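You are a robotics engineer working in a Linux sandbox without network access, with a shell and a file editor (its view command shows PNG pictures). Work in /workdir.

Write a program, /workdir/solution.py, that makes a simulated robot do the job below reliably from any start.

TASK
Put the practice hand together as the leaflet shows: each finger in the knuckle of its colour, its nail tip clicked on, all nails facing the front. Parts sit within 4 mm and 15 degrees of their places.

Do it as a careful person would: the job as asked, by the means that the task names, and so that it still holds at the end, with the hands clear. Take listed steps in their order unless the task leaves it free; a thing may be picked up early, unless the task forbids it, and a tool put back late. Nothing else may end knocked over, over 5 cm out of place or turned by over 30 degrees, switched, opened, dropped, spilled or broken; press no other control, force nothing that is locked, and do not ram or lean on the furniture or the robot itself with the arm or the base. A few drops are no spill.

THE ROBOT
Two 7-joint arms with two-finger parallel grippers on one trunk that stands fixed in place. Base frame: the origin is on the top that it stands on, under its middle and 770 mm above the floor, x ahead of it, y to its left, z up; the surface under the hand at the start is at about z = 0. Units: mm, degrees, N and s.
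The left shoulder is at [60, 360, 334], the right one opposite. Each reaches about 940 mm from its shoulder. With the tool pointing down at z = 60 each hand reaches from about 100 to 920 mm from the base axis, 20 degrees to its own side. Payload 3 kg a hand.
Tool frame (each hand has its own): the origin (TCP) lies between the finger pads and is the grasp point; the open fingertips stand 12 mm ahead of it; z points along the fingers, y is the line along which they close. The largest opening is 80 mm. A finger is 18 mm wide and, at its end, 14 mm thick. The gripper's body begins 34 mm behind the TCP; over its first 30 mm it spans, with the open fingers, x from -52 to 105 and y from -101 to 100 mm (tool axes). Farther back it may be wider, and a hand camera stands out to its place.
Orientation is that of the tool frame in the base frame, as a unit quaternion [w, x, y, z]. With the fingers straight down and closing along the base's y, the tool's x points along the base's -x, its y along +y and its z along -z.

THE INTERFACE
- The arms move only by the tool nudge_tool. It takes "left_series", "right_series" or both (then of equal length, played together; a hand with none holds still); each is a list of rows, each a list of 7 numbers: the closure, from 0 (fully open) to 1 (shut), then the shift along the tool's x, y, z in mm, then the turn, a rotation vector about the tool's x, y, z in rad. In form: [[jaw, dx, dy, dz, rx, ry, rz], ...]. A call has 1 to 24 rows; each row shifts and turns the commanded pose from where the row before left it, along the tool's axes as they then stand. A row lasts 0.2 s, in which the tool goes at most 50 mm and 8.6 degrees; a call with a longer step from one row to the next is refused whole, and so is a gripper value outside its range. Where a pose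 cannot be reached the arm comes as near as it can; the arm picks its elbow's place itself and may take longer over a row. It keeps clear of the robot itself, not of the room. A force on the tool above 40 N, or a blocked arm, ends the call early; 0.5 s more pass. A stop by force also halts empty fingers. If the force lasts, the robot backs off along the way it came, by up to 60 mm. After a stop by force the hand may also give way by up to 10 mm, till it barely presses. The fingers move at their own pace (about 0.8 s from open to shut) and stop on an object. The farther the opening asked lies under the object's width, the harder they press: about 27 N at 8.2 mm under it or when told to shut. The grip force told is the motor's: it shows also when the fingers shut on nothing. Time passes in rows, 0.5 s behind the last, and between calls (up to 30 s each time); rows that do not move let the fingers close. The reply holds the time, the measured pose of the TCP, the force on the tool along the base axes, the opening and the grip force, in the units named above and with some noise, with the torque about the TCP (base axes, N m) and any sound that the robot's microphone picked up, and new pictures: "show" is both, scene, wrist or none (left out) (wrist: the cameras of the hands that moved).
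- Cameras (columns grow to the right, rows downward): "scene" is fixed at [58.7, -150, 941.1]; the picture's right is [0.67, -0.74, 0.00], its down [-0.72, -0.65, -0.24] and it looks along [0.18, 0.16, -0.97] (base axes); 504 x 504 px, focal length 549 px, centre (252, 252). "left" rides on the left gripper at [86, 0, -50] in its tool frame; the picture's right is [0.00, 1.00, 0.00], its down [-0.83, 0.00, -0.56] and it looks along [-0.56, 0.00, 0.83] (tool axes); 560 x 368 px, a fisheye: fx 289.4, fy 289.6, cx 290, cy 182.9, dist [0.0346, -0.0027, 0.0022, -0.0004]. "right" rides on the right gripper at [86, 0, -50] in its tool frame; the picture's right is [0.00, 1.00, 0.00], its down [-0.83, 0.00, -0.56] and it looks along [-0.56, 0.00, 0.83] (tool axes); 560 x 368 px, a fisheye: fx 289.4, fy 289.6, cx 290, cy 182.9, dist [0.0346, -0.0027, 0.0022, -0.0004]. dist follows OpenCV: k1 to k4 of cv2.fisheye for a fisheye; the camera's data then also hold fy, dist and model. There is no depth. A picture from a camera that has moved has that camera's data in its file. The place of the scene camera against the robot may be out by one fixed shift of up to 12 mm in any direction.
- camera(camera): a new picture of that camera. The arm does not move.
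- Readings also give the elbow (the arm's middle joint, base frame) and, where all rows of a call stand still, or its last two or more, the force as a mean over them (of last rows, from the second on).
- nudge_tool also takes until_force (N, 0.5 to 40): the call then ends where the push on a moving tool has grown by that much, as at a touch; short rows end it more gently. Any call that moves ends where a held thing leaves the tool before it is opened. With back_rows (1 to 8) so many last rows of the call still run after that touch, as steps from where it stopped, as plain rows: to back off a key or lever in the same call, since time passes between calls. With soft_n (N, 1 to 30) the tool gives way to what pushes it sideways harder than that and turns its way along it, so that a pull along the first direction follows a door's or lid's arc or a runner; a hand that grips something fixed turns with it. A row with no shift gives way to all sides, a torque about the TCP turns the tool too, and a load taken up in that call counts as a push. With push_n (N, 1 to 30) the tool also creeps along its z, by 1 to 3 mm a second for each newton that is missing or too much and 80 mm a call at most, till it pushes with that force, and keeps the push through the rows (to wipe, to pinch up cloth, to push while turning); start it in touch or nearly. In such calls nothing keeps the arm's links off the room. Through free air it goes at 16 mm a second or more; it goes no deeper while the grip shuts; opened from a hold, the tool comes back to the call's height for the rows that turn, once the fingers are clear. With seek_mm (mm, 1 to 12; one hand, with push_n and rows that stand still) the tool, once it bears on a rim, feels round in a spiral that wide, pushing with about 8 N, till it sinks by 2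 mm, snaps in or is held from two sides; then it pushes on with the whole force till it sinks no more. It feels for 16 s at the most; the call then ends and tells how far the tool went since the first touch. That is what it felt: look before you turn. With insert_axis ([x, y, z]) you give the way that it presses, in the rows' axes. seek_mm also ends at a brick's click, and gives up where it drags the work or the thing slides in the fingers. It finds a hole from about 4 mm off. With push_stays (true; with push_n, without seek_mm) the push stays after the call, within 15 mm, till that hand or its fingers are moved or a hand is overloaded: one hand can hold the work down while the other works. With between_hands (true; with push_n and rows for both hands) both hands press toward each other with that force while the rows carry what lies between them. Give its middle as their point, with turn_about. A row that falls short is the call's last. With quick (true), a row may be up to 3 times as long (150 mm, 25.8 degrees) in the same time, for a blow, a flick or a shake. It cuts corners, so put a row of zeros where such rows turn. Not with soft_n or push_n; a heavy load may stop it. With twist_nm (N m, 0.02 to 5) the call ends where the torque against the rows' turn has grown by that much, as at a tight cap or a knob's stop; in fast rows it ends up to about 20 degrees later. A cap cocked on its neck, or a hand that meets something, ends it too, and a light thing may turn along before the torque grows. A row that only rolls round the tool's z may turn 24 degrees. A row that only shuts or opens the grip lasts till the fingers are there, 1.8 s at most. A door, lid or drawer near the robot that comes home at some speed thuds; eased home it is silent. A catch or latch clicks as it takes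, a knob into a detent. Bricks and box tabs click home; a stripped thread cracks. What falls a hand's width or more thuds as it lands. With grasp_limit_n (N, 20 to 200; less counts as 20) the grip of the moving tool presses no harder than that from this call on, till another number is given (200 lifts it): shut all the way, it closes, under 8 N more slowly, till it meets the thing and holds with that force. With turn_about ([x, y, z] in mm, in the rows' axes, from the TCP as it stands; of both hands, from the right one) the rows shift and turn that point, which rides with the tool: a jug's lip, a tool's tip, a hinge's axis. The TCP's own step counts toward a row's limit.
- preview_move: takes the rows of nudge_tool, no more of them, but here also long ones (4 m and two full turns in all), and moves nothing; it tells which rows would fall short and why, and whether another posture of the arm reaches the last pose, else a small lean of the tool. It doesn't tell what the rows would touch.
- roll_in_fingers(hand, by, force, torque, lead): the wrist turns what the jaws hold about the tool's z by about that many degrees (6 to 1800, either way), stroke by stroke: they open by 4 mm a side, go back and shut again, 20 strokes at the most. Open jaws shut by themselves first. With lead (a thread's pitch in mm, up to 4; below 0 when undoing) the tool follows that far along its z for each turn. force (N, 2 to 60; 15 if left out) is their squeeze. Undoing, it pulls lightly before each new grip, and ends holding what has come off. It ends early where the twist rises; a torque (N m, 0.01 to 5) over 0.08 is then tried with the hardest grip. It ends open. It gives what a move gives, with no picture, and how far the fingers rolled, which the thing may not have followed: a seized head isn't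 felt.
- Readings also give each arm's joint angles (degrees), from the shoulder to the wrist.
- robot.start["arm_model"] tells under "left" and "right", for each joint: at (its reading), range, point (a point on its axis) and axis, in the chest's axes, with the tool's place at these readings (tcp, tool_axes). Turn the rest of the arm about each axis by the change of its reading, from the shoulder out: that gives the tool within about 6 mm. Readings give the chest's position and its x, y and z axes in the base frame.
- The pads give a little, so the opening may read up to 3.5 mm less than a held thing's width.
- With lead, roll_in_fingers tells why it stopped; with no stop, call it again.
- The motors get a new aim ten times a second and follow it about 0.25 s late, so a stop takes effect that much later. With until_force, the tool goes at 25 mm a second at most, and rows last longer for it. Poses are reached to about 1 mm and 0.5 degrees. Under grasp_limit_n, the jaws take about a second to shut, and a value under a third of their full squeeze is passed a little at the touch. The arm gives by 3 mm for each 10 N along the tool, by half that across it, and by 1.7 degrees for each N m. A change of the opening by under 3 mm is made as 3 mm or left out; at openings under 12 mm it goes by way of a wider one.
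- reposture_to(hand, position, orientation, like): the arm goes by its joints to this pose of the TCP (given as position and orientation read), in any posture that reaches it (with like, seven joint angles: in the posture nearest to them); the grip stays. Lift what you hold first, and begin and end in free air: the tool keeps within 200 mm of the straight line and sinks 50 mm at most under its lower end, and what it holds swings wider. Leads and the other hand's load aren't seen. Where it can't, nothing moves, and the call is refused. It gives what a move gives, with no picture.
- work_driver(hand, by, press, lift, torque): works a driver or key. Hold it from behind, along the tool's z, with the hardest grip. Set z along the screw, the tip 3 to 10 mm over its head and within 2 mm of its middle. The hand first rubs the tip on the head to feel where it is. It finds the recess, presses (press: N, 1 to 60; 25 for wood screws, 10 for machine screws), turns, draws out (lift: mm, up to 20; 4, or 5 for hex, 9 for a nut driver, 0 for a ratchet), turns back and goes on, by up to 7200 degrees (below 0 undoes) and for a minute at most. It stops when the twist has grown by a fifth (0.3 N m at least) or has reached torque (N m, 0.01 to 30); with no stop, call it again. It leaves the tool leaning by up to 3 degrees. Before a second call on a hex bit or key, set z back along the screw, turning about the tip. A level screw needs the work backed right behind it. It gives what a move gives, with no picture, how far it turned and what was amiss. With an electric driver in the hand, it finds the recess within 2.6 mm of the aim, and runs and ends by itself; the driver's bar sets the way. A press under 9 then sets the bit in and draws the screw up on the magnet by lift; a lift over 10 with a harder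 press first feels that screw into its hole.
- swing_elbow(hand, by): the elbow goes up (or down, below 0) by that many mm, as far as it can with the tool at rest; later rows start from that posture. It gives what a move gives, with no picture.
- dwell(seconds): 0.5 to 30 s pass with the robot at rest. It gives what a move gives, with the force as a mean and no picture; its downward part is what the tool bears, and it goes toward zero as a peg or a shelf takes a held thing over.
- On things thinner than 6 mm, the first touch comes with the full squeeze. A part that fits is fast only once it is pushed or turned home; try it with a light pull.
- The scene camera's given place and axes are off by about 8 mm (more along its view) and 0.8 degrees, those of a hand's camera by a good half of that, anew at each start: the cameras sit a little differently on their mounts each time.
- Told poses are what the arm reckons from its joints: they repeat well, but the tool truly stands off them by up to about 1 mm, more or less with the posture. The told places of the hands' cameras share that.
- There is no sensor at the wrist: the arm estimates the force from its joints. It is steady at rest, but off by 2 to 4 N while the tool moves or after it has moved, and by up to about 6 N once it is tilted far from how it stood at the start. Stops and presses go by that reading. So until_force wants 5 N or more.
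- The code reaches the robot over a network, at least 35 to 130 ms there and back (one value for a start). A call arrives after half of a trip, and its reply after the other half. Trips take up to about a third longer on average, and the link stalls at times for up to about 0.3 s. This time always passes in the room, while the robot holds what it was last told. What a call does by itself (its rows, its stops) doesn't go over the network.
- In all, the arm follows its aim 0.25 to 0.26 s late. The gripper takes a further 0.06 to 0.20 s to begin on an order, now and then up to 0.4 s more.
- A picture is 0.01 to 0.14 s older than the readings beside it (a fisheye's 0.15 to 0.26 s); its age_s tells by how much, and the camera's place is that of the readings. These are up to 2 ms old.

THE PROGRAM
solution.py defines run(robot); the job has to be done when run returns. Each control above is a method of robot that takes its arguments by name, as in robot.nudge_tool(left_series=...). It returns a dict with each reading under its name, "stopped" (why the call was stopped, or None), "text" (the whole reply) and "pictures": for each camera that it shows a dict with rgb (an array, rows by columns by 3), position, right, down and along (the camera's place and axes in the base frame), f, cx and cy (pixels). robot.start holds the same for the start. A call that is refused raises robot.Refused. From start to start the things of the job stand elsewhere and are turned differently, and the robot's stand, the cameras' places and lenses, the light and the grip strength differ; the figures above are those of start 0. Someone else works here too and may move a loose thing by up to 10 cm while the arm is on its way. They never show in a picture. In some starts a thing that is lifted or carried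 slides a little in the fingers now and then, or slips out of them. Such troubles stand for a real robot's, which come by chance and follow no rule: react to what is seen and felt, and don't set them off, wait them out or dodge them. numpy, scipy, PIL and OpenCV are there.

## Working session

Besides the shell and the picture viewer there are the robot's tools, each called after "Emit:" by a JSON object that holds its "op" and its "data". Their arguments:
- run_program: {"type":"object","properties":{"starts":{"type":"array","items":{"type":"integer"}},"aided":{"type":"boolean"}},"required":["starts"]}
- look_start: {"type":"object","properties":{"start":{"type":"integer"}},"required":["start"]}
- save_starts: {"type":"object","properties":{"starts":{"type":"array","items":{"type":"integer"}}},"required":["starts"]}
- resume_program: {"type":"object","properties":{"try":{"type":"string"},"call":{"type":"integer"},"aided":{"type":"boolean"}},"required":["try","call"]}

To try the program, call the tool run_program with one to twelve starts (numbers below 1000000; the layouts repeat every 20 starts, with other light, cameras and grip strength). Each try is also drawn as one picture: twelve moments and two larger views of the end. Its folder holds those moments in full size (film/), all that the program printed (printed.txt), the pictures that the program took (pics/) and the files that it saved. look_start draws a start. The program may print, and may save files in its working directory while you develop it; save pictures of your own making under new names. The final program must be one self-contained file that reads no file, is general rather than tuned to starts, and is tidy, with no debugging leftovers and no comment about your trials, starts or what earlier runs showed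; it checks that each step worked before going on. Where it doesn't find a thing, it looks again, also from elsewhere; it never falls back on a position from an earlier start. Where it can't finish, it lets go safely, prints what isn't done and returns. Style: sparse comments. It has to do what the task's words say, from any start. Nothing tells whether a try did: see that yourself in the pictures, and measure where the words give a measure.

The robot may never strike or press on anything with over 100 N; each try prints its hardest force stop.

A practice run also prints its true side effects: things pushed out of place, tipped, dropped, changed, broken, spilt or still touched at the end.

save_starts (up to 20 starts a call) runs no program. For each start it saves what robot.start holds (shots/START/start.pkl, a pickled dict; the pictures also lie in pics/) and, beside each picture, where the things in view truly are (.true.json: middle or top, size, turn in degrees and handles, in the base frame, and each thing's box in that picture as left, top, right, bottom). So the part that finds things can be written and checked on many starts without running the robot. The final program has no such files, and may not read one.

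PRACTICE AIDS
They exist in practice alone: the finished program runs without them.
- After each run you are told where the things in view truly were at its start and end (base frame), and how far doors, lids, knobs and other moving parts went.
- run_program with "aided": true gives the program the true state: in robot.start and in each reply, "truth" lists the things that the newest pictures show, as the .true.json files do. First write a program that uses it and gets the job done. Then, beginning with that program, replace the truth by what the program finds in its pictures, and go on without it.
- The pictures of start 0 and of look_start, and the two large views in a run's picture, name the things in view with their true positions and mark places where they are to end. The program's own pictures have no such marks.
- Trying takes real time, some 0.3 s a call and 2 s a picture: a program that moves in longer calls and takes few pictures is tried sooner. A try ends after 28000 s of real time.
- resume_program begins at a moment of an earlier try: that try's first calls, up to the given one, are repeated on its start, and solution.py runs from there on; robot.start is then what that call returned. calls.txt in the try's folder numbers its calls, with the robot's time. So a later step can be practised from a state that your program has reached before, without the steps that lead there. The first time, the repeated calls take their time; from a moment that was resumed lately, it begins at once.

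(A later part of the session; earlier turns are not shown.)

```bash
cd /workdir; cat src/a_math.py src/b_shapes.py
```

```text
import copy
import functools
import itertools
from collections import namedtuple

import cv2
import numpy as np
from scipy.linalg import block_diag
from scipy.spatial import ConvexHull, cKDTree
from scipy.spatial.transform import Rotation

X, Y, Z = np.eye(3)


def unit(v):
    v = np.asarray(v, float)
    return v / np.linalg.norm(v, axis=-1, keepdims=True)


def norm(v):
    return float(np.linalg.norm(v))


def rotation(vector):
    return cv2.Rodrigues(np.asarray(vector, float))[0]


def turns(axis, angles):
    k = np.cross(np.eye(3), axis)
    return np.eye(3) + np.sin(angles)[:, None, None] * k + (1 - np.cos(angles))[:, None, None] * (k @ k)


class Pose:
    """A rigid transform; `a @ b` chains two, `a(points)` moves points."""

    def __init__(self, p=(0, 0, 0), R=np.eye(3)):
        self.p, self.R = np.array(p, float), np.array(R, float)

    def __matmul__(self, other):
        return Pose(self.R @ other.p + self.p, self.R @ other.R)

    def __call__(self, points):
        return np.asarray(points, float) @ self.R.T + self.p

    @property
    def inv(self):
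        return Pose(-self.R.T @ self.p, self.R.T)

    @property
    def rotvec(self):
        return Rotation.from_matrix(self.R).as_rotvec()

    @property
    def angle(self):
        return np.degrees(np.arccos(np.clip((np.trace(self.R) - 1) / 2, -1, 1)))

    def nudged(self, step):
        return self @ Pose(step[:3], rotation(step[3:]))

    def step_to(self, other):
        d = self.inv @ other
        return np.r_[d.p, d.rotvec]


def shift(x=0, y=0, z=0):
    return Pose((x, y, z))


def turn(axis, degrees):
    return Pose(R=rotation(np.radians(degrees) * axis))


def spin_to(pose, model):
    """The degrees that a pose has to spin about its own z to be as near to the model as it can."""
    R = pose.R.T @ model.R
    return np.degrees(np.arctan2(R[1, 0] - R[0, 1], R[0, 0] + R[1, 1]))


def spun_like(pose, model):
    return pose @ turn(Z, spin_to(pose, model))


# Shapes. A part's z runs from its foot to its top and its nail faces -y.

WOOD, SKIN, WHITE, DARK, RED, YELLOW, GREEN, BLUE, PURPLE, OTHER = range(10)
Digit = namedtuple("Digit", "name colour radius length tip_radius knuckle_radius x z fan")
DIGITS = [
    Digit("middle", GREEN, 9.2, 57.0, 8.75, 10.35, -11.0, 131.0, 0),
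    Digit("ring", BLUE, 8.8, 51.0, 8.35, 9.95, 14.0, 128.0, 6),
    Digit("index", YELLOW, 9.0, 47.0, 8.6, 10.2, -35.8, 127.0, -8),
    Digit("little", PURPLE, 8.2, 35.0, 7.8, 9.4, 38.0, 119.0, 14),
    Digit("thumb", RED, 10.1, 25.0, 9.5, 11.3, -63.6, 90.0, -33),
]
ROOT_PEG, TOP_PEG, TIP_BODY, HAND_BASE = 13.9, 8.1, 27.3, 14.0
PINS = np.array([(-55, 29.5, 12), (0, 29.5, 12), (55, 29.5, 12), (-28.2, -35.5, 12), (28.2, -35.5, 12)])
SIDES = unit([v for v in itertools.product(range(-3, 4), repeat=3) if max(map(abs, v)) == 3])


def box(x, y, z):
    return np.array(list(itertools.product(x, y, z)), float)


def lathe(profile, sides=24):
    a = np.arange(sides) * 2 * np.pi / sides
    grow = 2 / (1 + np.cos(np.pi / sides))
    return np.array([(grow * r * np.cos(b), grow * r * np.sin(b), z) for z, r in profile for b in a])


def end_face(label, z, place=Pose()):
    return Piece(label, place(box((-99, 99), (-99, 99), (z - 0.01, z + 0.01))))


def bounding_sphere(points):
    centre = (points.max(0) + points.min(0)) / 2
    return centre, np.linalg.norm(points - centre, axis=1).max()


def keyed(radius, heights):
    """A prism with a flat at the back: the shape of pegs and sockets."""
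    return np.array([(radius * np.cos(a), radius * np.sin(a), z)
                     for a in np.radians(range(150, 391, 40)) for z in heights])


class Piece:
    """A convex solid of one material. Marks are solids that paint the surface within them."""

    def __init__(self, label, corners, marks=(), exact=True, faceted=False):
        self.hull = ConvexHull(corners)
        self.label, self.marks, self.exact, self.faceted = label, marks, exact, faceted
        self.corners = self.hull.points[self.hull.vertices]
        planes = self.hull.equations
        self.planes = planes[np.unique(planes.round(4), axis=0, return_index=True)[1]].astype(np.float32)
        self.centre, self.radius = bounding_sphere(self.corners)

    def gap(self, points):
        return (points.astype(np.float32) @ self.planes[:, :3].T + self.planes[:, 3]).max(1)

    def paint(self, points):
        """For each point the number of the mark on it, 0 for none."""
        found = np.zeros(len(points), int)
        for number, mark in enumerate(self.marks, 1):
            found[mark.gap(points) < 0] = number
        return found

    def patch(self, points):
        """For each point the number of the facet or mark that it lies on."""
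        return (points @ self.planes[:, :3].T + self.planes[:, 3]).argmax(1) if self.faceted else self.paint(points)

    def hit(self, origin, rays):
        """The distance along each ray to the piece, inf for a miss."""
        distance = np.full(len(rays), np.inf)
        c = self.centre - origin
        near = np.flatnonzero(c @ c - (rays @ c) ** 2 < self.radius ** 2)
        inside = -(self.planes[:, :3] @ origin + self.planes[:, 3]).astype(np.float32)
        if len(near) and (inside < 0).any():
            inverse = self.planes[:, :3] / (inside[:, None] + 1e-9) @ rays[near].astype(np.float32).T
            enter, leave = inverse[inside < 0].min(0), inverse[inside >= 0].max(0)
            ok = (enter > 0) & (enter > leave)
            distance[near[ok]] = 1 / enter[ok]
        return distance

    def sample(self, spacing):
        """Points spread evenly over the surface, with their normals and labels."""
        tri = self.hull.points[self.hull.simplices]
        area = np.linalg.norm(np.cross(tri[:, 1] - tri[:, 0], tri[:, 2] - tri[:, 0]), axis=1) / 2
        k = np.arange(int(area.sum() / spacing ** 2)) + 0.5
        face = np.searchsorted(np.cumsum(area), k * spacing ** 2)
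        u, v = np.sqrt(k * 0.7548777 % 1), k * 0.5698403 % 1
        points = np.einsum("nk,nkj->nj", np.c_[1 - u, u * v, u - u * v], tri[face])
        labels = np.array([piece.label for piece in (self, *self.marks)])
        return points, self.hull.equations[face, :3], labels[self.paint(points)]


class Shape:
    def __init__(self, pieces, spacing):
        self.pieces, self.spacing = pieces, spacing
        self.corners = np.vstack([p.corners for p in pieces])
        self.centre, self.radius = bounding_sphere(self.corners)
        points, normals, labels = map(np.concatenate, zip(*(p.sample(spacing) for p in pieces)))
        order = cKDTree(points, leafsize=1).indices  # so that every n-th point is an even sample, too
        outside = order[self.gap(points + 0.1 * normals)[order] > 0]
        self.points, self.normals, self.labels = points[outside], normals[outside], labels[outside]
        self.probes = np.vstack([self.points] + [p.corners[::1 + len(p.corners) // 40] for p in pieces])

    def gap(self, points):
        return np.min([p.gap(points) for p in self.pieces], axis=0)

    def tree(self):
        return cKDTree(self.probes)

    def shown(self):
        """The area that each surface point shows from each of the SIDES."""
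        areas = []
        for side in SIDES:
            eye = self.centre + (150 + 2 * self.radius) * side
            rays, distance = unit(self.points - eye), np.linalg.norm(self.points - eye, axis=1)
            seen = np.min([p.hit(eye, rays) for p in self.pieces], axis=0) > distance - 0.5
            areas.append(seen * np.maximum(0, -(rays * self.normals).sum(1)) * self.spacing ** 2)
        return np.array(areas, np.float32)


class Thing:
    def __init__(self, name, shape, pose=None):
        self.name, self.shape, self.pose = name, shape, pose

    def at(self, pose):
        other = copy.copy(self)
        other.pose = pose
        return other

    def portion(self, first, end):
        return Thing(self.name, Shape(self.shape.pieces[first:end], 4), self.pose)

    @property
    def centre(self):
        return self.pose(self.shape.centre)

    def gap(self, other, limit=40.0):
        """The free distance to another thing, as far as it is under the limit."""
        if norm(self.centre - other.centre) > self.shape.radius + other.shape.radius + limit:
            return limit
        for a, b in ((self, other), (other, self)):
            points = (a.pose.inv @ b.pose)(b.shape.probes)
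            low, high = a.shape.corners.min(0) - limit, a.shape.corners.max(0) + limit
            points = points[((points > low) & (points < high)).all(1)]
            if len(points):
                limit = min(limit, float(a.shape.gap(points).min()))
        return limit


class Part(Thing):
    """A finger or a nail tip."""

    def __init__(self, digit, is_tip):
        shape = tip_shape(digit) if is_tip else finger_shape(digit)
        super().__init__(digit.name + (" nail tip" if is_tip else " finger"), shape)
        self.digit, self.is_tip = digit, is_tip
        self.radius = digit.tip_radius if is_tip else digit.radius
        self.length = TIP_BODY if is_tip else digit.length
        self.deep_hold, self.top_hold = 17 if is_tip else digit.length - 6, max(24.5, self.length - 4)
        self.travel = TOP_PEG if is_tip else ROOT_PEG
        self.seat = knuckle(digit) @ shift(z=digit.length if is_tip else 0)
        self.seated = False

    @property
    def standing(self):
        return self.pose.R[2, 2] > 0.7


def knuckle(digit):
    return shift(digit.x, 0, digit.z) @ turn(Y, digit.fan)


def finger_shape(digit):
    r, length = digit.radius, digit.length
    body = lathe([(0, r - 1), (1, r + 0.2), (0.55 * length, r + 0.4), (length - 1.1, r - 0.4), (length, r - 1.5)])
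    return Shape([
        Piece(SKIN, body),
        Piece(digit.colour, lathe([(1.4, r + 0.32), (5.3, r + 0.32)])),
        Piece(WHITE, keyed(4.45, (length, length + TOP_PEG)), faceted=True),
        Piece(WHITE, keyed(5.8, (-ROOT_PEG, 0)), faceted=True),
    ], 2.5)


def tip_shape(digit):
    r, k = digit.tip_radius, digit.tip_radius / 8.5
    sections = [(9, 3.7, 0.7, -0.1), (11, 6.85, 0.9, 2), (18, 7.6, 0.9, 3.1), (26, 7.4, 0.9, 3),
                (33, 5.55, 0.8, 1.4), (36.3, 2.85, 0.5, 0.7), (38.2, 0.8, 0.1, 0.2)]
    nail = [(half * k * s, -r - ridge + (ridge + edge * k) * s * s, z)
            for z, half, ridge, edge in sections for s in np.linspace(-1, 1, 7)]
    body = lathe([(0, r + 0.15), (14, r + 0.26), (22, r - 0.47 * k), (TIP_BODY, r - 3.3 * k)])
    hole = Piece(DARK, keyed(4.7, (-1, 0.1)))
    return Shape([Piece(SKIN, body, [hole, end_face(SKIN, TIP_BODY)]), Piece(digit.colour, nail)], 2.5)


def hand_shape():
    def palm(rings):
        return Piece(SKIN, np.vstack([lathe([(z, 1)]) * (a, b, 1) for z, a, b in rings]), exact=False)

    foot = np.vstack([box((-74.7, 74.7), (-54.7, 54.7), (1.2, 12.8)), box((-73.5, 73.5), (-53.5, 53.5), (0, HAND_BASE))])
    pieces = [Piece(DARK, foot),
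              palm([(HAND_BASE, 31, 20), (36, 30, 18)]),
              palm([(36, 30, 18), (62, 44, 17), (88, 47, 15), (98, 44, 13)])]
    for digit in DIGITS:
        place, r = knuckle(digit), digit.knuckle_radius
        hole = Piece(DARK, place(keyed(5.92, (-0.1, 1))))
        pieces.append(Piece(SKIN, place(lathe([(-32, r), (-8, r)])), exact=False))
        pieces.append(Piece(SKIN, place(lathe([(-8, r), (0, r)])), [end_face(SKIN, 0, place), hole]))
        pieces.append(Piece(digit.colour, place(lathe([(-4.75, r + 0.18), (-0.85, r + 0.18)]))))
    return Shape(pieces, 4)


def plate_shape(height):
    return Shape([Piece(DARK, box((-85, 85), (-65, 65), (0, height)), [end_face(DARK, height)])], 8)


def pins_shape():
    return Shape([Piece(DARK, pin + lathe([(0, 4.3), (5, 4.3)], 8)) for pin in PINS], 3)


def leaflet_shape():
    side = [(0, 0), (134, 265), (193, 0)]
    dark_print = Piece(DARK, box((42, 182), (0, 60), (13, 108)))
    return Shape([Piece(OTHER, [(x, y, z) for x in (-210, 210) for y, z in side], [dark_print])], 15)


@functools.lru_cache(None)
def gripper_shape(opening):
    half = opening / 2
    pieces = [Piece(OTHER, np.vstack([box((-x, x), (-y, y), (z,)) for x, y, z in
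                                    ((14, 98, -33), (25, 103, -70), (32, 103, -112))])),
              Piece(OTHER, box((-53, -25), (-19, 19), (-86, -44)))]
    camera = [(73, -59), (90, -46), (112, -74), (93, -90), (25, -102), (25, -85)]
    pieces.append(Piece(OTHER, [(x, y, z) for x, z in camera for y in (-15, 15)]))
    for s in (-1, 1):
        pieces.append(Piece(OTHER, box((-9.5, 9.5), (s * half, s * (half + 14.5)), (-8.5, 11.5))))
        pieces.append(Piece(OTHER, np.vstack([box((-10, 10), (s * (half + 8), s * (half + 16)), (-7,)),
                                            box((-12, 12), (s * (half + 13), s * (half + 29)), (-34, -24))])))
    return Shape(pieces, 8)
```

```bash
cd /workdir; cat src/d_arm.py src/e_room.py
```

```text
# Arms: kinematics and moves.

DOWN = turn(Y, 180)
JOINT_MARGIN = np.radians([8, 6, 8, 5, 10, 8, 10])
LINK_RADII = np.array([98, 98, 98, 66, 66, 66, 66, 64, 64, 64, 64, 62, 55, 50, 56, 58, 55, 55, 62.0])
TRUNK_LINKS, FOREARM = 6, 12


class Trouble(Exception):
    """A step did not go as planned."""


class Chain:
    """The joints of one arm. Postures come in rows, many at a time."""

    def __init__(self, start, side):
        model = start["arm_model"][side]
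        chest = Pose(start["chest position"], np.array(start["chest axes"]).T)
        self.zero, self.limits = np.radians(model["at"]), np.radians(model["range"])
        self.points, self.axes = chest(model["point"]), unit(model["axis"]) @ chest.R.T
        self.tool = chest @ Pose(model["tcp"], Rotation.from_matrix(np.array(model["tool_axes"]).T).as_matrix())
        self.shoulder = self.points[1]

    def forward(self, q):
        R, t = np.tile(np.eye(3), (len(q), 1, 1)), np.zeros((len(q), 3))
        points, axes = [], []
        for i in range(7):
            points.append(R @ self.points[i] + t)
            axes.append(R @ self.axes[i])
            R = R @ turns(self.axes[i], q[:, i] - self.zero[i])
            t = points[-1] - R @ self.points[i]
        return R @ self.tool.p + t, R @ self.tool.R, np.stack(points, 1), np.stack(axes, 1)

    def pose(self, q):
        p, R, _, _ = self.forward(q[None])
        return Pose(p[0], R[0])

    def converge(self, pose, q, rounds, elbow=None):
        """Damped least squares from the postures q; tells which of them arrive."""
        q = q.copy()
        for _ in range(rounds):
            p, R, points, axes = self.forward(q)
            error = np.c_[(pose.p - p) / 300, Rotation.from_matrix(pose.R @ R.transpose(0, 2, 1)).as_rotvec()]
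            J = np.concatenate([np.cross(axes, p[:, None] - points) / 300, axes], axis=2)
            arrived = np.linalg.norm(error, axis=1) < 2e-3
            if elbow is not None:
                pull = np.cross(axes, points[:, 3:4] - points) * (np.arange(7) < 3)[:, None]
                J, error = np.concatenate([J, pull / 2000], axis=2), np.c_[error, (elbow - points[:, 3]) / 2000]
            elif arrived.all():
                break
            step = np.linalg.solve(J @ J.transpose(0, 2, 1) + 2e-4 * np.eye(7), J @ error[..., None])[..., 0]
            q += step / np.maximum(1, np.abs(step).max(1, keepdims=True) / 0.4)
            q[:, :6] = np.clip(q[:, :6], self.limits[:6, 0], self.limits[:6, 1])
        return q, arrived

    def slack(self, q):
        return (np.minimum(q - self.limits[:, 0], self.limits[:, 1] - q) - JOINT_MARGIN).min(-1)

    def postures(self, pose):
        """Postures that reach the pose, each with a measure of its awkwardness, best first."""
        reach = pose((0, 0, -207)) - self.shoulder
        side = unit(np.cross(Z, reach))
        up = unit(np.cross(reach, side))
        swing, twist = np.radians(list(itertools.product((0, -20, 20, -40, 40, -60, 60), (0, -100, 100)))).T
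        elbow = self.shoulder + 0.4 * reach + 300 * (np.outer(np.cos(swing), up) + np.outer(np.sin(swing), side))
        q = np.tile([np.arctan2(reach[1], reach[0]) * self.axes[0, 2], -0.3, 0, 2.1, 0, 1.1, 0], (len(swing), 1))
        q[:, 4] = twist
        q, arrived = self.converge(pose, self.converge(pose, q, 22, elbow)[0], 8)
        middle = self.limits[6].mean()
        q[:, 6] = (q[:, 6] - middle + np.pi) % (2 * np.pi) - np.pi + middle
        cost = np.abs(swing) + 0.3 * np.abs(q[:, 2]) + 0.3 * np.abs(q[:, 4]) + 4 * np.maximum(0, 0.2 - self.slack(q))
        found = []
        for i in np.argsort(cost):
            if arrived[i] and self.slack(q[i]) > 0 and all(np.abs(q[i] - other).max() > 0.1 for _, other in found):
                found.append((cost[i], q[i]))
        return found

    def follow(self, q, poses):
        """The postures that straight moves through the poses lead to, or None."""
        path, least = [], min(0, self.slack(q)) - 0.02
        for pose in poses:
            q, arrived = self.converge(pose, q.reshape(1, 7), 8)
            if not arrived[0] or self.slack(q[0]) < least:
                return None
            path.append(q[0])
        return path

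    def spheres(self, q):
        """The middles of spheres, with LINK_RADII, that cover the links."""
        p, R, points, axes = (a[0] for a in self.forward(q[None]))
        shoulder, upper, elbow, wrist = points[1:5]
        along = axes[4] * np.sign(axes[4] @ (wrist - elbow))
        inward = axes[5] * -np.sign(shoulder[1])
        return np.array(
            [shoulder - h * Z for h in (294, 244, 199, 110)]
            + [shoulder + s * axes[1] for s in (-58, 58)]
            + [shoulder + f * (upper - shoulder) for f in (0.4, 0.75)]
            + [elbow + s * axes[3] for s in (-55, 55)]
            + [wrist - d * along + s * inward for d, s in ((370, 0), (270, 0), (180, 45), (90, 75), (0, 75), (0, 0))]
            + [p - d * R[:, 2] for d in (240, 190, 140)])


def backed(pose, distance, way=-Z):
    return pose @ Pose(distance * way)


def between(a, b, step=25.0, degrees=8.0):
    """Poses along the straight move from a to b, ending with b."""
    d = a.step_to(b)
    n = int(np.ceil(max(1e-6, norm(d[:3]) / step, np.degrees(norm(d[3:])) / degrees)))
    return [a.nudged(d * k / n) for k in range(1, n + 1)]


class Arm:
    def __init__(self, robot, side):
        self.robot, self.side = robot, side
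        self.chain = Chain(robot.start, side)
        self.load = self.hold = self.first_hold = None
        self.read(robot.start)
        self.aim, self.jaw = self.pose, 1 - self.opening / 80
        self.camera = Camera(robot.start["pictures"][side], self.pose)

    def read(self, reply):
        w, x, y, z = reply[self.side + "_orientation"]
        self.pose = Pose(reply[self.side + "_position"], Rotation.from_quat([x, y, z, w]).as_matrix())
        self.q = np.radians(reply[self.side + "_joint angles"])
        self.opening = reply[self.side + "_opening"]
        self.force = np.array(reply[self.side + "_force"])
        self.stopped, self.text = reply["stopped"], reply["text"]
        if self.load and (self.opening < self.load.radius or "left the tool" in str(self.stopped)):
            lost, self.load, self.aim = self.load, None, self.pose
            lost.pose = None
            raise Trouble(f"the {lost.name} slipped out")

    @property
    def overhang(self):
        return self.hold(self.load.shape.corners)[:, 2].max() if self.load else 0

    def gripper(self, pose=None, opening=None):
        return Thing("gripper", gripper_shape(round(self.opening if opening is None else opening)), pose or self.pose)

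    def tools(self, pose):
        """The gripper and its load, at a pose."""
        return [self.gripper(pose)] + ([self.load.at(pose @ self.hold)] if self.load else [])

    def play(self, rows, **options):
        rows = [[float(np.clip(self.jaw, 0, 1)), *map(float, row)] for row in rows]
        try:
            self.read(self.robot.nudge_tool(**{self.side + "_series": rows}, **options))
        except self.robot.Refused as refusal:
            raise Trouble(f"the {self.side} arm cannot move so: {refusal}")

    def line(self, goal, step=45.0, settle=1, **options):
        """Moves straight to the goal; tells whether it got there without a stop."""
        poses = [self.aim] + between(self.aim, goal, step) + [goal] * settle
        for i in range(0, len(poses) - 1, 24):
            leg = poses[i:i + 25]
            self.play([a.step_to(b) for a, b in zip(leg, leg[1:])], **options)
            if "lies on the row's line" in self.text:
                way = unit(goal.p - leg[0].p)
                self.aim = Pose(leg[0].p + way * (way @ (self.pose.p - leg[0].p)), goal.R)
                return False
            if self.stopped or "out of reach" in self.text:
                self.aim = self.pose
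                return False
            self.aim = leg[-1]
        return True

    def go(self, goal, step=45.0, **options):
        if self.line(goal, step, **options):
            if norm(self.pose.p - goal.p) < 6:
                return
            self.aim = self.pose
        raise Trouble(f"the {self.side} arm was stopped: {self.stopped or 'out of reach'}")

    def line_up(self, goal, distances, point=np.zeros(3), way=-Z):
        """Nears the goal from one way, taking out the sideways miss of a point of the tool. Returns the aim."""
        aim = goal
        for distance in distances:
            self.go(backed(aim, distance, way), 5, settle=0, until_force=15)
            miss = point - (goal.inv @ self.pose)(point)
            aim = aim @ Pose((miss - way * (way @ miss)) / 2)
            dbg('  step', self.pose.step_to(goal) * (1, 1, 1, 57, 57, 57), miss[:2])
        return aim

    def seek(self, axis):
        """Feels for the hole with a peg that bears on its rim."""
        self.play(np.zeros((2, 6)), push_n=9, seek_mm=2.5, insert_axis=axis.tolist())
        self.aim = self.pose

    def swing(self, q, goal):
        """Moves by the joints, in halves where the whole is refused; tells whether it ends in the posture q."""
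        x, y, z, w = Rotation.from_matrix(goal.R).as_quat().tolist()
        dbg('  swing', np.degrees(q).round(), np.degrees(q - self.q).round())
        try:
            self.read(self.robot.reposture_to(hand=self.side, position=goal.p.tolist(), orientation=[w, x, y, z],
                                              like=np.degrees(q).tolist()))
        except self.robot.Refused as refusal:
            dbg('  !refused', np.degrees(q).round(), np.degrees(q - self.q).round())
            if np.abs(q - self.q).max() < 0.25:
                raise Trouble(f"the {self.side} arm cannot move so: {refusal}")
            half = (self.q + q) / 2
            return self.swing(half, self.chain.pose(half)) and self.swing(q, goal)
        self.aim = self.pose if self.stopped else goal
        if self.stopped:
            raise Trouble(f"the {self.side} arm was stopped: {self.stopped}")
        dbg('  swung' if np.abs(q - self.q).max() < 0.35 else '  !wild', np.degrees(self.q - q).round())
        return np.abs(q - self.q).max() < 0.5

    def jaws(self, opening):
        self.jaw = 1 - opening / 80
        self.play(np.zeros((2, 6)))

    def look(self):
        self.play(np.zeros((1, 6)))
        return View(self.robot.camera(camera=self.side)["pictures"][self.side], self)



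# The room: what stands where, and safe ways through it.

Route = namedtuple("Route", "cost arm q poses last_q")
REST = np.radians([30, -28, -50, 106, 0, 85, -30])
LINK_ROOM, TOOL_ROOM = 25, 10
FREE_SPACE = np.array([770, 725, 900])


def joint_steps(a, b, size):
    return np.linspace(a, b, 2 + int(np.abs((b - a) * (1, 1, 1, 1, 0.6, 0.6, 0.4)).max() / size))[1:]


class Room:
    def __init__(self, robot):
        self.setbacks = 0
        self.arms = [Arm(robot, "left"), Arm(robot, "right")]
        self.hand = Thing("practice hand", hand_shape())
        self.block = Thing("finger block", plate_shape(20))
        self.board = Thing("nail tip board", plate_shape(12))
        self.pins = Thing("pins", pins_shape())
        self.leaflet = Thing("leaflet", leaflet_shape())
        self.bases = [self.hand, self.block, self.board]
        self.fingers = [Part(digit, False) for digit in DIGITS]
        self.tips = [Part(digit, True) for digit in DIGITS]
        self.parts = self.fingers + self.tips
        self.unseen = {thing: Thing(thing.name, Shape([Piece(OTHER, box(x, y, (0, 265)))], 40), Pose())
                       for thing, x, y in ((self.hand, (190, 420), (-170, 170)),
                                           (self.leaflet, (420, 800), (-420, 420)))}
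        self.columns = [Thing("arm", Shape([Piece(OTHER, lathe([(0, 85), (40, 75), (330, 68)]))], 40),
                              shift(*arm.chain.shoulder[:2])) for arm in self.arms]
        self.random = np.random.default_rng(0)
        self.posts = np.array([(5, 0, 50, 70), (40, 0, 120, 35)] + [(12 - 0.18 * z, 0, z, 25) for z in range(130, 900, 30)])

    def other(self, arm):
        return self.arms[arm is self.arms[0]]

    def whim(self):
        """A random cost that grows with the setbacks, so that a plan that failed is not chosen again and again."""
        return self.setbacks / 2 * self.random.random()

    def things(self, *but):
        """All that is known to stand in the room."""
        but += tuple(arm.load for arm in self.arms)
        return [t for t in (*self.bases, self.leaflet, *self.parts) if t.pose is not None and t not in but]

    def obstacles(self, *but):
        """The known things, and the spaces where tall things that are not found yet may stand."""
        spaces = [space for t, space in self.unseen.items() if t.pose is None and t not in but]
        return self.things(*but) + spaces + ([self.pins] if self.pins.pose and self.board not in but else [])

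    def room_gap(self, tools, things, limit=40.0):
        """The free distance from grippers and parts to the table and the things."""
        for tool in tools:
            limit = min(limit, tool.pose(tool.shape.corners)[:, 2].min())
            for thing in things:
                limit = thing.gap(tool, limit) if limit > 0 else limit
        return limit

    def arm_gap(self, arm, q, other_q):
        """How much more room than it needs an arm in a posture has to the robot itself and the tall things."""
        other = self.other(arm)
        mine, theirs = arm.chain.spheres(q), other.chain.spheres(other_q)
        moving, radii = mine[TRUNK_LINKS:], LINK_RADII[TRUNK_LINKS:]
        balls = np.vstack([np.c_[theirs, LINK_RADII], self.posts])
        avoided = np.vstack([balls + (0, 0, 0, LINK_ROOM - TOOL_ROOM),
                             *(np.r_[part.centre, part.shape.radius] for part in self.parts if part.seated and part.pose)])
        gaps = [(np.linalg.norm(moving[:, None] - avoided[:, :3], axis=2) - radii[:, None] - avoided[:, 3]).min()]
        own = np.linalg.norm(mine[FOREARM:, None] - mine[:TRUNK_LINKS], axis=2) - LINK_RADII[:TRUNK_LINKS]
        gaps.append((own.min(1) - LINK_RADII[FOREARM:]).min() - LINK_ROOM + TOOL_ROOM)
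        balls = np.vstack([balls, np.c_[mine, LINK_RADII][:TRUNK_LINKS + 2]])
        gripper = arm.gripper(arm.chain.pose(q), 40)
        gaps.append((gripper.shape.tree.query(gripper.pose.inv(balls[:, :3]))[0] - balls[:, 3]).min())
        reach = np.vstack([np.abs(moving) + radii[:, None], np.abs(gripper.pose(gripper.shape.corners))])
        gaps += [(FREE_SPACE - reach).min(), (moving[:, 2] - radii).min(), gripper.pose.p[0] - 80]
        for thing in [other.gripper(other.chain.pose(other_q), 40)] + self.obstacles(self.block, self.board, *self.parts):
            gaps.append((thing.shape.gap(thing.pose.inv(moving)) - radii).min())
        return min(gaps) - TOOL_ROOM

    def route(self, arm, poses, other_q=REST):
        """The best posture from which the arm can pass through the poses, given the other arm's posture."""
        way = [p for a, b in zip(poses[::-1], poses[-2::-1]) for p in between(a, b, 50, 15)]
        best = None
        for cost, q in arm.chain.postures(poses[-1])[:8]:
            if best and best.cost < cost:
                break
            gap = self.arm_gap(arm, q, other_q)
            path = arm.chain.follow(q, way) if gap > 0 else None
            if path is not None:
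                gap = min([gap] + [self.arm_gap(arm, step, other_q) for step in path[::-2]])
                cost += max(0, 1 - gap / 25) + self.whim()
                if gap > 0 and (not best or cost < best.cost):
                    best = Route(cost, arm, ([q] + path)[-1], poses, q)
        return best

    def raised(self, pose, below, way=Z):
        """The pose moved one way till the gripper, and what hangs below it, clear all that stands on the table."""
        tops = [t.pose(t.shape.corners)[:, 2].max() for t in self.obstacles(self.leaflet)]
        lowest = min(pose(gripper_shape(40).corners)[:, 2].min(), pose((0, 0, below))[2])
        return Pose(pose.p + way / way[2] * max(0, max(tops) + 30 - lowest), pose.R)

    def checker(self, arm, margin, *ends):
        """A test whether postures keep the margin, or as much of it as the arm has now and at the ends."""
        def gaps(q):
            tools = arm.tools(arm.chain.pose(q))
            return np.array([self.arm_gap(arm, q, other.q), self.room_gap(tools, things, margin) - margin])

        other = self.other(arm)
        things = self.obstacles() + other.tools(other.pose)
        least = np.min([(0, 0), *map(gaps, (arm.q, *ends))], axis=0) - 1
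        return lambda postures: all((gaps(q) >= least).all() for q in postures)

    def travel(self, route):
        """Brings the arm to the first pose of a route, in the route's posture."""
        arm, goal = route.arm, route.poses[0]
        path = arm.chain.follow(arm.q, between(arm.aim, goal, 20, 5))
        if path and np.abs(path[-1] - route.q).max() < 0.15 and self.checker(arm, 28, path[-1])(path):
            return arm.go(goal)
        self.rise(arm)
        for _ in range(4):
            way = self.joint_path(arm, route.q)
            steps = [q for a, b in zip(way, way[1:]) for q in joint_steps(a, b, 0.7)]
            if all(arm.swing(q, arm.chain.pose(q)) for q in steps[:-1]) and arm.swing(route.q, goal):
                return
        raise Trouble(f"the {arm.side} arm does not take the posture asked")

    def rise(self, arm):
        """Lifts the tool over all that stands on the table, as far as the arm has room."""
        is_clear = self.checker(arm, 10)
        for pose in between(arm.aim, self.raised(arm.aim, arm.overhang), 30)[::-1]:
            path = arm.chain.follow(arm.q, between(arm.aim, pose))
            if norm(pose.p - arm.aim.p) > 5 and path and is_clear(path):
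                return arm.go(pose, settle=0)

    def joint_path(self, arm, goal):
        """Postures from the present one to the goal: the direct way, else the shortest of a few detours."""
        def joined(a, b):
            return is_clear(joint_steps(a, b, 0.05))

        def shortened(way):
            skip = next(i for i in range(len(way) - 1, 0, -1) if i == 1 or joined(way[0], way[i]))
            return way[:1] + (shortened(way[skip:]) if skip < len(way) - 1 else way[skip:])

        def length(way):
            steps = np.vstack([way[0], *(joint_steps(a, b, 0.1) for a, b in zip(way, way[1:]))])
            return np.linalg.norm(np.diff(np.c_[steps, arm.chain.forward(steps)[0] / 150], axis=0), axis=1).sum()

        for margin in (20, 10):
            is_clear = self.checker(arm, margin, goal)
            if joined(arm.q, goal):
                return [arm.q, goal]
            ways = [shortened(way) for way in itertools.islice(self.detours(arm, goal, joined), 5)]
            if ways:
                return min(ways, key=length)
        raise Trouble(f"the {arm.side} arm finds no clear way")

    def detours(self, arm, goal, joined):
        """Grows ways at random from the present posture and from the goal; yields those that meet."""
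        trees = [[arm.q]], [[goal]]
        for attempt in range(400):
            mine, theirs = trees[attempt % 2], trees[1 - attempt % 2]
            way = mine[self.random.integers(len(mine))]
            if attempt % 6 < 4:
                pose = arm.chain.pose(way[-1])
                pose.p += np.maximum(70 * Z + min(5 * attempt, 80) * self.random.normal(size=3), (-200, -200, 0))
                q = arm.chain.converge(pose, way[-1][None], 12)[0][0]
            else:
                q = np.where(self.random.random(7) < 0.5, way[-1], REST if attempt % 12 > 9 else theirs[0][0])
            if arm.chain.slack(q) > -0.05 and joined(way[-1], q):
                mine.append(way + [q])
                rest = next((rest for rest in [theirs[0], theirs[-1]][:len(theirs)] if joined(q, rest[-1])), None)
                if rest:
                    yield (way + [q] + rest[::-1])[::-1 if attempt % 2 else 1]

    def park(self, arm):
        if np.abs(arm.q - REST).max() > 0.2:
            self.travel(Route(0, arm, REST, [arm.chain.pose(REST)], REST))

    def park_both(self):
        for arm in self.arms:
            try:
                self.park(arm)
            except Trouble as trouble:
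                print(trouble)

    def take_over(self, route):
        """Parks the other arm and travels."""
        self.park(self.other(route.arm))
        self.travel(route)
```

```bash
cd /workdir; cat src/c_zsearch.py src/g_survey.py
```

```text
# Searching the pictures for things, by the colours that their shapes would show.

Match = namedtuple("Match", "score shares thing")
REWARD = np.array([2, 2, 3, 2, 3, 3, 3, 3, 3, 2], np.float32)
TELLING = np.array([1, 2, 0.2, 1, 2, 2, 2, 2, 2, 1])
WORK_AREA = np.stack(np.meshgrid(np.arange(90, 560, 3.0), np.arange(-480, 481, 3.0)), -1)


class Sight:
    """A view, less what known things hide in it."""

    def __init__(self, view, things):
        self.view, self.eye = view, view.eye
        grid = np.stack(np.meshgrid(*(np.arange(1.5, n, 4) for n in view.camera.size)), -1)
        pieces = [(piece, t.pose) for t in (*things, *view.carried) for piece in t.shape.pieces]
        self.depth = view.cast(pieces, grid.reshape(-1, 2))[2].reshape(grid.shape[:2]).astype(np.float32) + 2
        self.depth[[0, -1]] = self.depth[:, [0, -1]] = 0

    def read(self, x, y, z):
        """The colour cells at points in the camera's frame, and whether the points are in sight."""
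        u, v = (np.clip(w + 0.5, 0, n - 1).astype(np.int32)
                for w, n in zip(self.view.camera.pixels(x, y, z), self.view.camera.size))
        return self.view.cells[v, u], x * x + y * y + z * z < self.depth[v // 4, u // 4] ** 2


def coverage(shape, R, p, sights, stride=1):
    """For many poses and each label: the area that shows that colour, and the area that should."""
    points, labels = shape.points[::stride].T.astype(np.float32), shape.labels[::stride]
    hits, areas = np.zeros((2, len(p), len(labels)), np.float32)
    for sight in sights:
        eye = np.einsum("nji,nj->ni", R, sight.eye.p - p) - shape.centre
        turned = (sight.eye.R.T @ R).astype(np.float32).transpose(1, 0, 2)
        cells, seen = sight.read(*(turned @ points + sight.eye.inv(p).T.astype(np.float32)[..., None]))
        nearness = (300 / np.linalg.norm(eye, axis=1, keepdims=True).clip(shape.radius * 3)) ** 2
        area = shape.shown[(eye @ SIDES.T).argmax(1), ::stride] * seen * nearness.astype(np.float32)
        hits, areas = hits + area * chances()[labels, cells], areas + area
    return [stride * a @ np.eye(OTHER + 1, dtype=np.float32)[labels] for a in (hits, areas)]


def agreement(shape, R, p, sights, stride=1):
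    """For many poses: a score, and for each label the share of its area that shows that colour."""
    hits, areas = coverage(shape, R, p, sights, stride)
    score = hits @ REWARD - areas.sum(1)
    coloured = (hits[:, RED:OTHER].sum(1) + 1) / (areas[:, RED:OTHER].sum(1) + 1)
    return score - 0.7 * areas.sum(1) * np.maximum(0, 1 - coloured / 0.25), hits / (areas + 20)


def stacked(poses):
    return np.array([pose.R for pose in poses]), np.array([pose.p for pose in poses])


def nail_spin(tip, views, others):
    """The spin about its axis that would fit a tip best to the colours in the views."""
    poses = [tip.pose @ turn(Z, spin) for spin in range(0, 360, 12)]
    return 12 * agreement(tip.shape, *stacked(poses), [Sight(view, others) for view in views])[0].argmax()


def polished(thing, R, p, sights, jitter):
    """Improves each pose by trying small changes: shifts, turns about the vertical and about its own z."""
    shape, random, tries = thing.shape, np.random.default_rng(0), 24
    for scale in np.geomspace(1, 0.15, 10):
        change = random.normal(size=(len(p), tries, 5)) * jitter * scale
        change[:, 0] = 0
        change = change.reshape(-1, 5)
        centres = np.repeat(p + R @ shape.centre, tries, 0) + change[:, :3]
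        R = turns(Z, np.radians(change[:, 3])) @ np.repeat(R, tries, 0) @ turns(Z, np.radians(change[:, 4]))
        p = centres - R @ shape.centre
        best = agreement(shape, R, p, sights, 2)[0].reshape(-1, tries).argmax(1) + np.arange(0, len(p), tries)
        R, p = R[best], p[best]
    return [Match(score, shares, thing.at(Pose(*pose)))
            for score, shares, *pose in zip(*agreement(shape, R, p, sights), p, R)]


def search(thing, groups, sights, jitter, keep):
    """Polishes the best pose from each of the most promising groups of poses; best first."""
    found = []
    for R, p in groups:
        scores, shares = agreement(thing.shape, R, p, sights, 5)
        best = scores.argmax()
        found.append((shares[best] @ TELLING, R[best], p[best]))
    found = sorted(found, key=lambda f: -f[0])[:keep]
    if not found:
        return []
    matches = polished(thing, np.array([f[1] for f in found]), np.array([f[2] for f in found]), sights, jitter)
    return sorted(matches, key=lambda m: -m.score)


def spots(sights, labels, height, size):
    """Places at a height where a patch of that size has these labels in all pictures; most distinct first."""
    points = np.c_[WORK_AREA.reshape(-1, 2), np.full(WORK_AREA.size // 2, height)]
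    chance = chances()[labels].sum(0)
    total, count = np.zeros((2, len(points)))
    for sight in sights:
        cells, seen = sight.read(*sight.eye.inv(points).T.astype(np.float32))
        total, count = total + seen * chance[cells], count + seen
    mean = (total / (count + 0.3)).reshape(WORK_AREA.shape[:2])
    mean = cv2.GaussianBlur(mean, (0, 0), size / 12) - 0.5 * cv2.GaussianBlur(mean, (0, 0), size / 2.5)
    peaks = (mean == cv2.dilate(mean, np.ones((size // 3 | 1,) * 2))) & (mean > 0.25)
    return points[peaks.ravel()][np.argsort(-mean[peaks])]


def around(radius):
    return [shift()] + [turn(Z, a) @ shift(radius) @ turn(Z, -a) for a in range(0, 360, 60)]


def stances(part, in_block):
    """The ways a part may stand, and lie, at the origin."""
    foot = 0 if part.is_tip or in_block else ROOT_PEG
    yaws, rolls = (range(0, 360, 30), (0, 60, 90, 120, 180, 240, 270, 300)) if part.is_tip else ([0], [0])
    standing = [spot @ shift(z=foot) @ turn(Z, yaw) for spot in around(3.5) for yaw in yaws]
    lying = [shift(z=part.radius + 0.3) @ turn(Z, heading) @ turn(Y, 90) @ turn(Z, roll) @ shift(z=-f * part.length)
             for heading in range(0, 360, 20) for roll in rolls for f in (0.3, 0.5, 0.7)]
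    return stacked(standing), stacked(lying)


def assign(matches):
    """The poses of the best matches by name, at most one for a place."""
    def within(a, b):
        return a.shape.gap(a.pose.inv([b.centre]))[0] < 2

    taken = {}
    for _, _, thing in sorted(matches, key=lambda m: -m.score):
        if thing.name not in taken and not any(within(thing, t) or within(t, thing) for t in taken.values()):
            taken[thing.name] = thing
    return {name: thing.pose for name, thing in taken.items()}


def find_bases(things, views):
    sights = [Sight(view, []) for view in views]
    R, p = stacked([spot @ turn(Z, yaw) for spot in around(14) for yaw in range(0, 360, 12)])
    groups = [(R, p + spot * (1, 1, 0)) for spot in spots(sights, [DARK, SKIN], 15, 100)[:7]]
    matches = [match for thing in things for match in search(thing, groups, sights, (6, 6, 0, 6, 0), 4)]
    return assign([match for match in matches if match.shares[DARK] > 0.55])


def find_leaflet(leaflet, views, others):
    """Tells the leaflet by the lower part of its print and the table before it."""
    sheet = [(x, y, z) for x in (-210, 210) for y, z in ((0, 0), (60, 119), (9, 0))]
    foot = Thing(leaflet.name, Shape([Piece(OTHER, sheet, leaflet.shape.pieces[0].marks),
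                                      Piece(WOOD, box((-210, 210), (-40, 0), (0, 0.5)))], 15))
    groups = [stacked([shift(x, y) @ turn(Z, yaw) for x in range(340, 700, 15) for y in range(-320, 321, 25)])
              for yaw in range(-130, -49, 8)]
    matches = search(foot, groups, [Sight(view, others) for view in views], (12, 30, 0, 6, 0), 4)
    return assign([match for match in matches if min(match.shares[[DARK, OTHER]]) > 0.4])


def find_parts(parts, views, others, bases):
    """Looks for loose parts on the table and on the bases."""
    def gap(thing, points, height):
        return thing.shape.gap(thing.pose.inv(points * (1, 1, 0) + height * Z))

    sights = [Sight(view, others) for view in views]
    places = []
    for base, height in [(None, 9), (None, 27)] + [(base, 9) for base in bases]:
        top = base.shape.pieces[0].corners[:, 2].max() if base else 0
        found = spots(sights, [SKIN, RED, YELLOW, GREEN, BLUE, PURPLE], top + height, 16)
        found = found[np.min([gap(thing, found, top + 6) for thing in others], axis=0) > 1]
        found = found[gap(base, found, 6) < 6] if base else found
        places += [(np.r_[spot[:2], top], int(top > HAND_BASE)) for spot in found[:20]]
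    matches = []
    for part in parts:
        ways = [stances(part, False), stances(part, True)]
        groups = [(R, p + spot) for spot, in_block in places for R, p in ways[in_block]]
        matches += [match for match in search(part, groups, sights, (2.5, 2.5, 0.7, 10, 15), 9)
                    if match.shares[SKIN] > max(0.25, 0.6 - match.shares[part.digit.colour])
                    and match.shares[part.digit.colour] > 0.08
                    and all(base.shape.gap(base.pose.inv([match.thing.centre]))[0] > 3 for base in bases)]
    return assign(matches)


# Finding out where everything is.

OVERVIEWS = [[(320, 0), (290, 230), (290, -230)], [(400, 130), (400, -130), (240, 0)], [(330, 330), (330, -330)]]
SWEEPS = [[(x, y) for y in range(-360, 361, 180)] for x in (290, 430, 170)] + [[(520, 0), (560, 330), (560, -330)]]
MOUNTED = leeway(4, 0.6)
SLIDING = leeway((8, 8, 0.3), (0.1, 0.1, 5))
STEADY = leeway((1.5, 1.5, 0.02), (0.02, 0.02, 0.7), shift(z=110))
WOBBLING = leeway((0.8, 0.8, 0.4), (2, 2, 3), shift(z=-ROOT_PEG / 2))


def resting(part):
    if part.standing:
        return leeway((3, 3, 1), (0.7, 0.7, 15))
    up = unit(part.pose.R[2] * (1, 1, 0))
    return leeway((3, 1, 3), (1.5, 8, 20), Pose(part.length / 2 * Z, np.c_[np.cross(up, Z), up, Z]))


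def is_there(thing, views, others):
    """Tells whether the views show a thing's colours where it should be, or hardly show that place."""
    hits, areas = coverage(thing.shape, *stacked([thing.pose]), [Sight(view, others) for view in views])
    tests = [(SKIN, 100, 0.28), (thing.digit.colour, 20, 0.25)] if isinstance(thing, Part) else [(DARK, 100, 0.4)]
    dbg('shares', thing.name, *[(hits[0, label] + trust) / (areas[0, label] + trust) for label, trust, _ in tests])
    return all(hits[0, label] + trust > least * (areas[0, label] + trust) for label, trust, least in tests)


def close_views(point, views):
    """The views that show a point from near by, nearest first."""
    def shows(view):
        pixel = view.project(point)
        return (np.abs(pixel - view.camera.size / 2) < view.camera.size / 2 - 35).all()

    near = [view for view in views if norm(view.eye.p - point) < 270 and shows(view)]
    return sorted(near, key=lambda view: norm(view.eye.p - point))


class Surveyor(Planner):
    surveyed = False

    def tour(self, routes):
        views = []
        for route in sorted(routes, key=lambda route: route.arm.side):
            try:
                self.take_over(route)
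                views.append(route.arm.look())
            except Trouble as trouble:
                print(trouble)
        return views

    def look_at(self, targets, distance):
        return self.tour([route for target in targets for route in self.viewpoints(np.array(target), distance)])

    def follow_hand(self):
        for part in self.parts:
            if part.seated:
                part.pose = self.hand.pose @ part.seat

    def survey(self):
        """Finds all things anew; while a part is held, only the large ones."""
        self.park_both()
        self.hand.pose = self.leaflet.pose = None
        views = []
        for places in OVERVIEWS:
            views += self.look_at([(x, y, 0) for x, y in places], 410)
            if self.locate_bases(views):
                break
        else:
            raise Trouble("the hand, the block and the board are not all to be seen")
        free_handed = not any(arm.load for arm in self.arms)
        routes = [route for arm in self.arms for route in self.viewpoints(self.hand.pose((0, 0, 130)), 210, [arm])]
        if free_handed:
            routes += self.viewpoints(self.block.pose((0, 0, 45)), 200) + self.viewpoints(self.board.pose((0, 0, 25)), 200)
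        near = self.tour(routes)
        if not all(is_there(base, near, self.things(base)) for base in self.bases):
            raise Trouble("something was moved while looking")
        views += near
        self.calibrate(views)
        if free_handed:
            self.locate_parts(self.parts, views)
        self.locate_pins()
        self.surveyed = True
        dbg('survey', self, views)

    def locate_bases(self, views):
        poses = find_bases(self.bases, views)
        dbg('bases', list(poses))
        if len(poses) < len(self.bases):
            return False
        hand, block, board = self.bases
        for base in self.bases:
            base.pose = poses[base.name]
        cameras = {view.camera: MOUNTED for view in views}
        refine_best([{}, {block: board.pose, board: block.pose}], {block: SLIDING, board: SLIDING, **cameras},
                    views, [], (12, 8, 4, 2))
        either_way = polished(hand, *stacked([hand.pose, hand.pose @ turn(Z, 180)]),
                              [Sight(view, []) for view in views], (4, 4, 0, 4, 0))
        dbg('either way', [match.score for match in either_way])
        hand.pose = max(either_way, key=lambda match: match.score).thing.pose
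        met = refine({**dict.fromkeys(self.bases, SLIDING), **cameras}, views, [], (6, 4, 3, 2))
        dbg('bases met', met)
        self.follow_hand()
        self.leaflet.pose = find_leaflet(self.leaflet, views, self.things(self.leaflet)).get(self.leaflet.name)
        return True

    def calibrate(self, views):
        """Fits the cameras' places on the grippers together with the bases."""
        free = {**dict.fromkeys(self.bases, SLIDING), **{view.camera: MOUNTED for view in views}}
        others = self.things(*self.bases)
        refine(free, views, others, (10, 6, 4))
        met = refine({**free, **dict.fromkeys(views, leeway(0.3, 0.06))}, views, others, (3, 2, 2))
        dbg('calibrated', met, [arm.camera.told.step_to(arm.camera.pose) * (1, 1, 1, 57, 57, 57) for arm in self.arms])
        self.follow_hand()

    def locate_pins(self):
        """The board looks alike both ways round; the tips that stand on its pins tell which way it lies."""
        feet = [tip.pose.p for tip in self.tips if tip.pose and tip.standing]
        for pose in (self.board.pose, self.board.pose @ turn(Z, 180)):
            as_before = self.pins.pose and (self.pins.pose.inv @ pose).angle < 45
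            if as_before or feet and cKDTree(feet).query(pose(PINS))[0].min() < 4:
                self.pins.pose = pose
                return

    def locate_parts(self, parts, views):
        """Finds the parts that are not seen in their seats: from near by, and all over the table if some are missing."""
        missing = [part for part in parts
                   if not (part.seated and is_there(part, close_views(part.centre, views), self.things(part)))]
        decoys, visited, sweeps = list(self.columns), [], iter(SWEEPS)
        while missing:
            poses = find_parts(missing, views, self.things(*missing) + decoys, self.bases)
            for part in missing:
                part.pose = poses.get(part.name)
            found, targets = [part for part in missing if part.pose], []
            for part in found:
                met = self.fit_resting(part, views)
                doubtful = met < 0.55 or len(close_views(part.centre, views)) < 2
                if doubtful and all(norm(part.centre - other) > 30 for other in visited):
                    targets.append(part.centre)
                elif met < max(0.33, 0.45 - 0.04 * self.setbacks):
                    decoys.append(part.at(poses[part.name]))
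                else:
                    part.seated = False
                    missing.remove(part)
            dbg('parts', len(found), len(missing), len(targets))
            if found:
                visited += targets
                views += self.look_at(targets, 190)
            elif places := next(sweeps, None):
                views += self.look_at([(x, y, 0) for x, y in places], 270)
            else:
                break
        for part in missing:
            if not part.seated:
                part.pose = self.hand.pose @ part.seat @ shift(z=7 * part.is_tip)
                if self.fit_resting(part, views) < 0.55:
                    part.pose = None
        self.follow_hand()

    def fit_resting(self, part, views):
        met = self.fit_part(part, resting(part), close_views(part.centre, views)[:3])
        dbg('confirm', part.name, met, part.centre.round())
        return met

    def fit_part(self, part, spread, views):
        """Fits a part that is roughly known; tells the share of its edges that were met."""
        others = self.things(part)
        if part.is_tip:
            refine({part: spread}, views, others, (6, 4))
            guesses = [{part: part.pose @ turn(Z, spin)} for spin in {0, nail_spin(part, views, others)}]
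            return refine_best(guesses, {part: spread}, views, others, (4, 3, 2))
        body = part.portion(0, 2)
        for reach in (6, 3, 2):
            refine({body: spread}, views, [*others, part.portion(2, 4).at(body.pose)], [reach])
        part.pose = read_turn(part.portion(2, 3).at(body.pose), views, others, range(0, 360, 20))
        return refine({part: leeway((1, 1, 0.5), (0.5, 0.5, 8))}, views, others, (2, 1.5))
```

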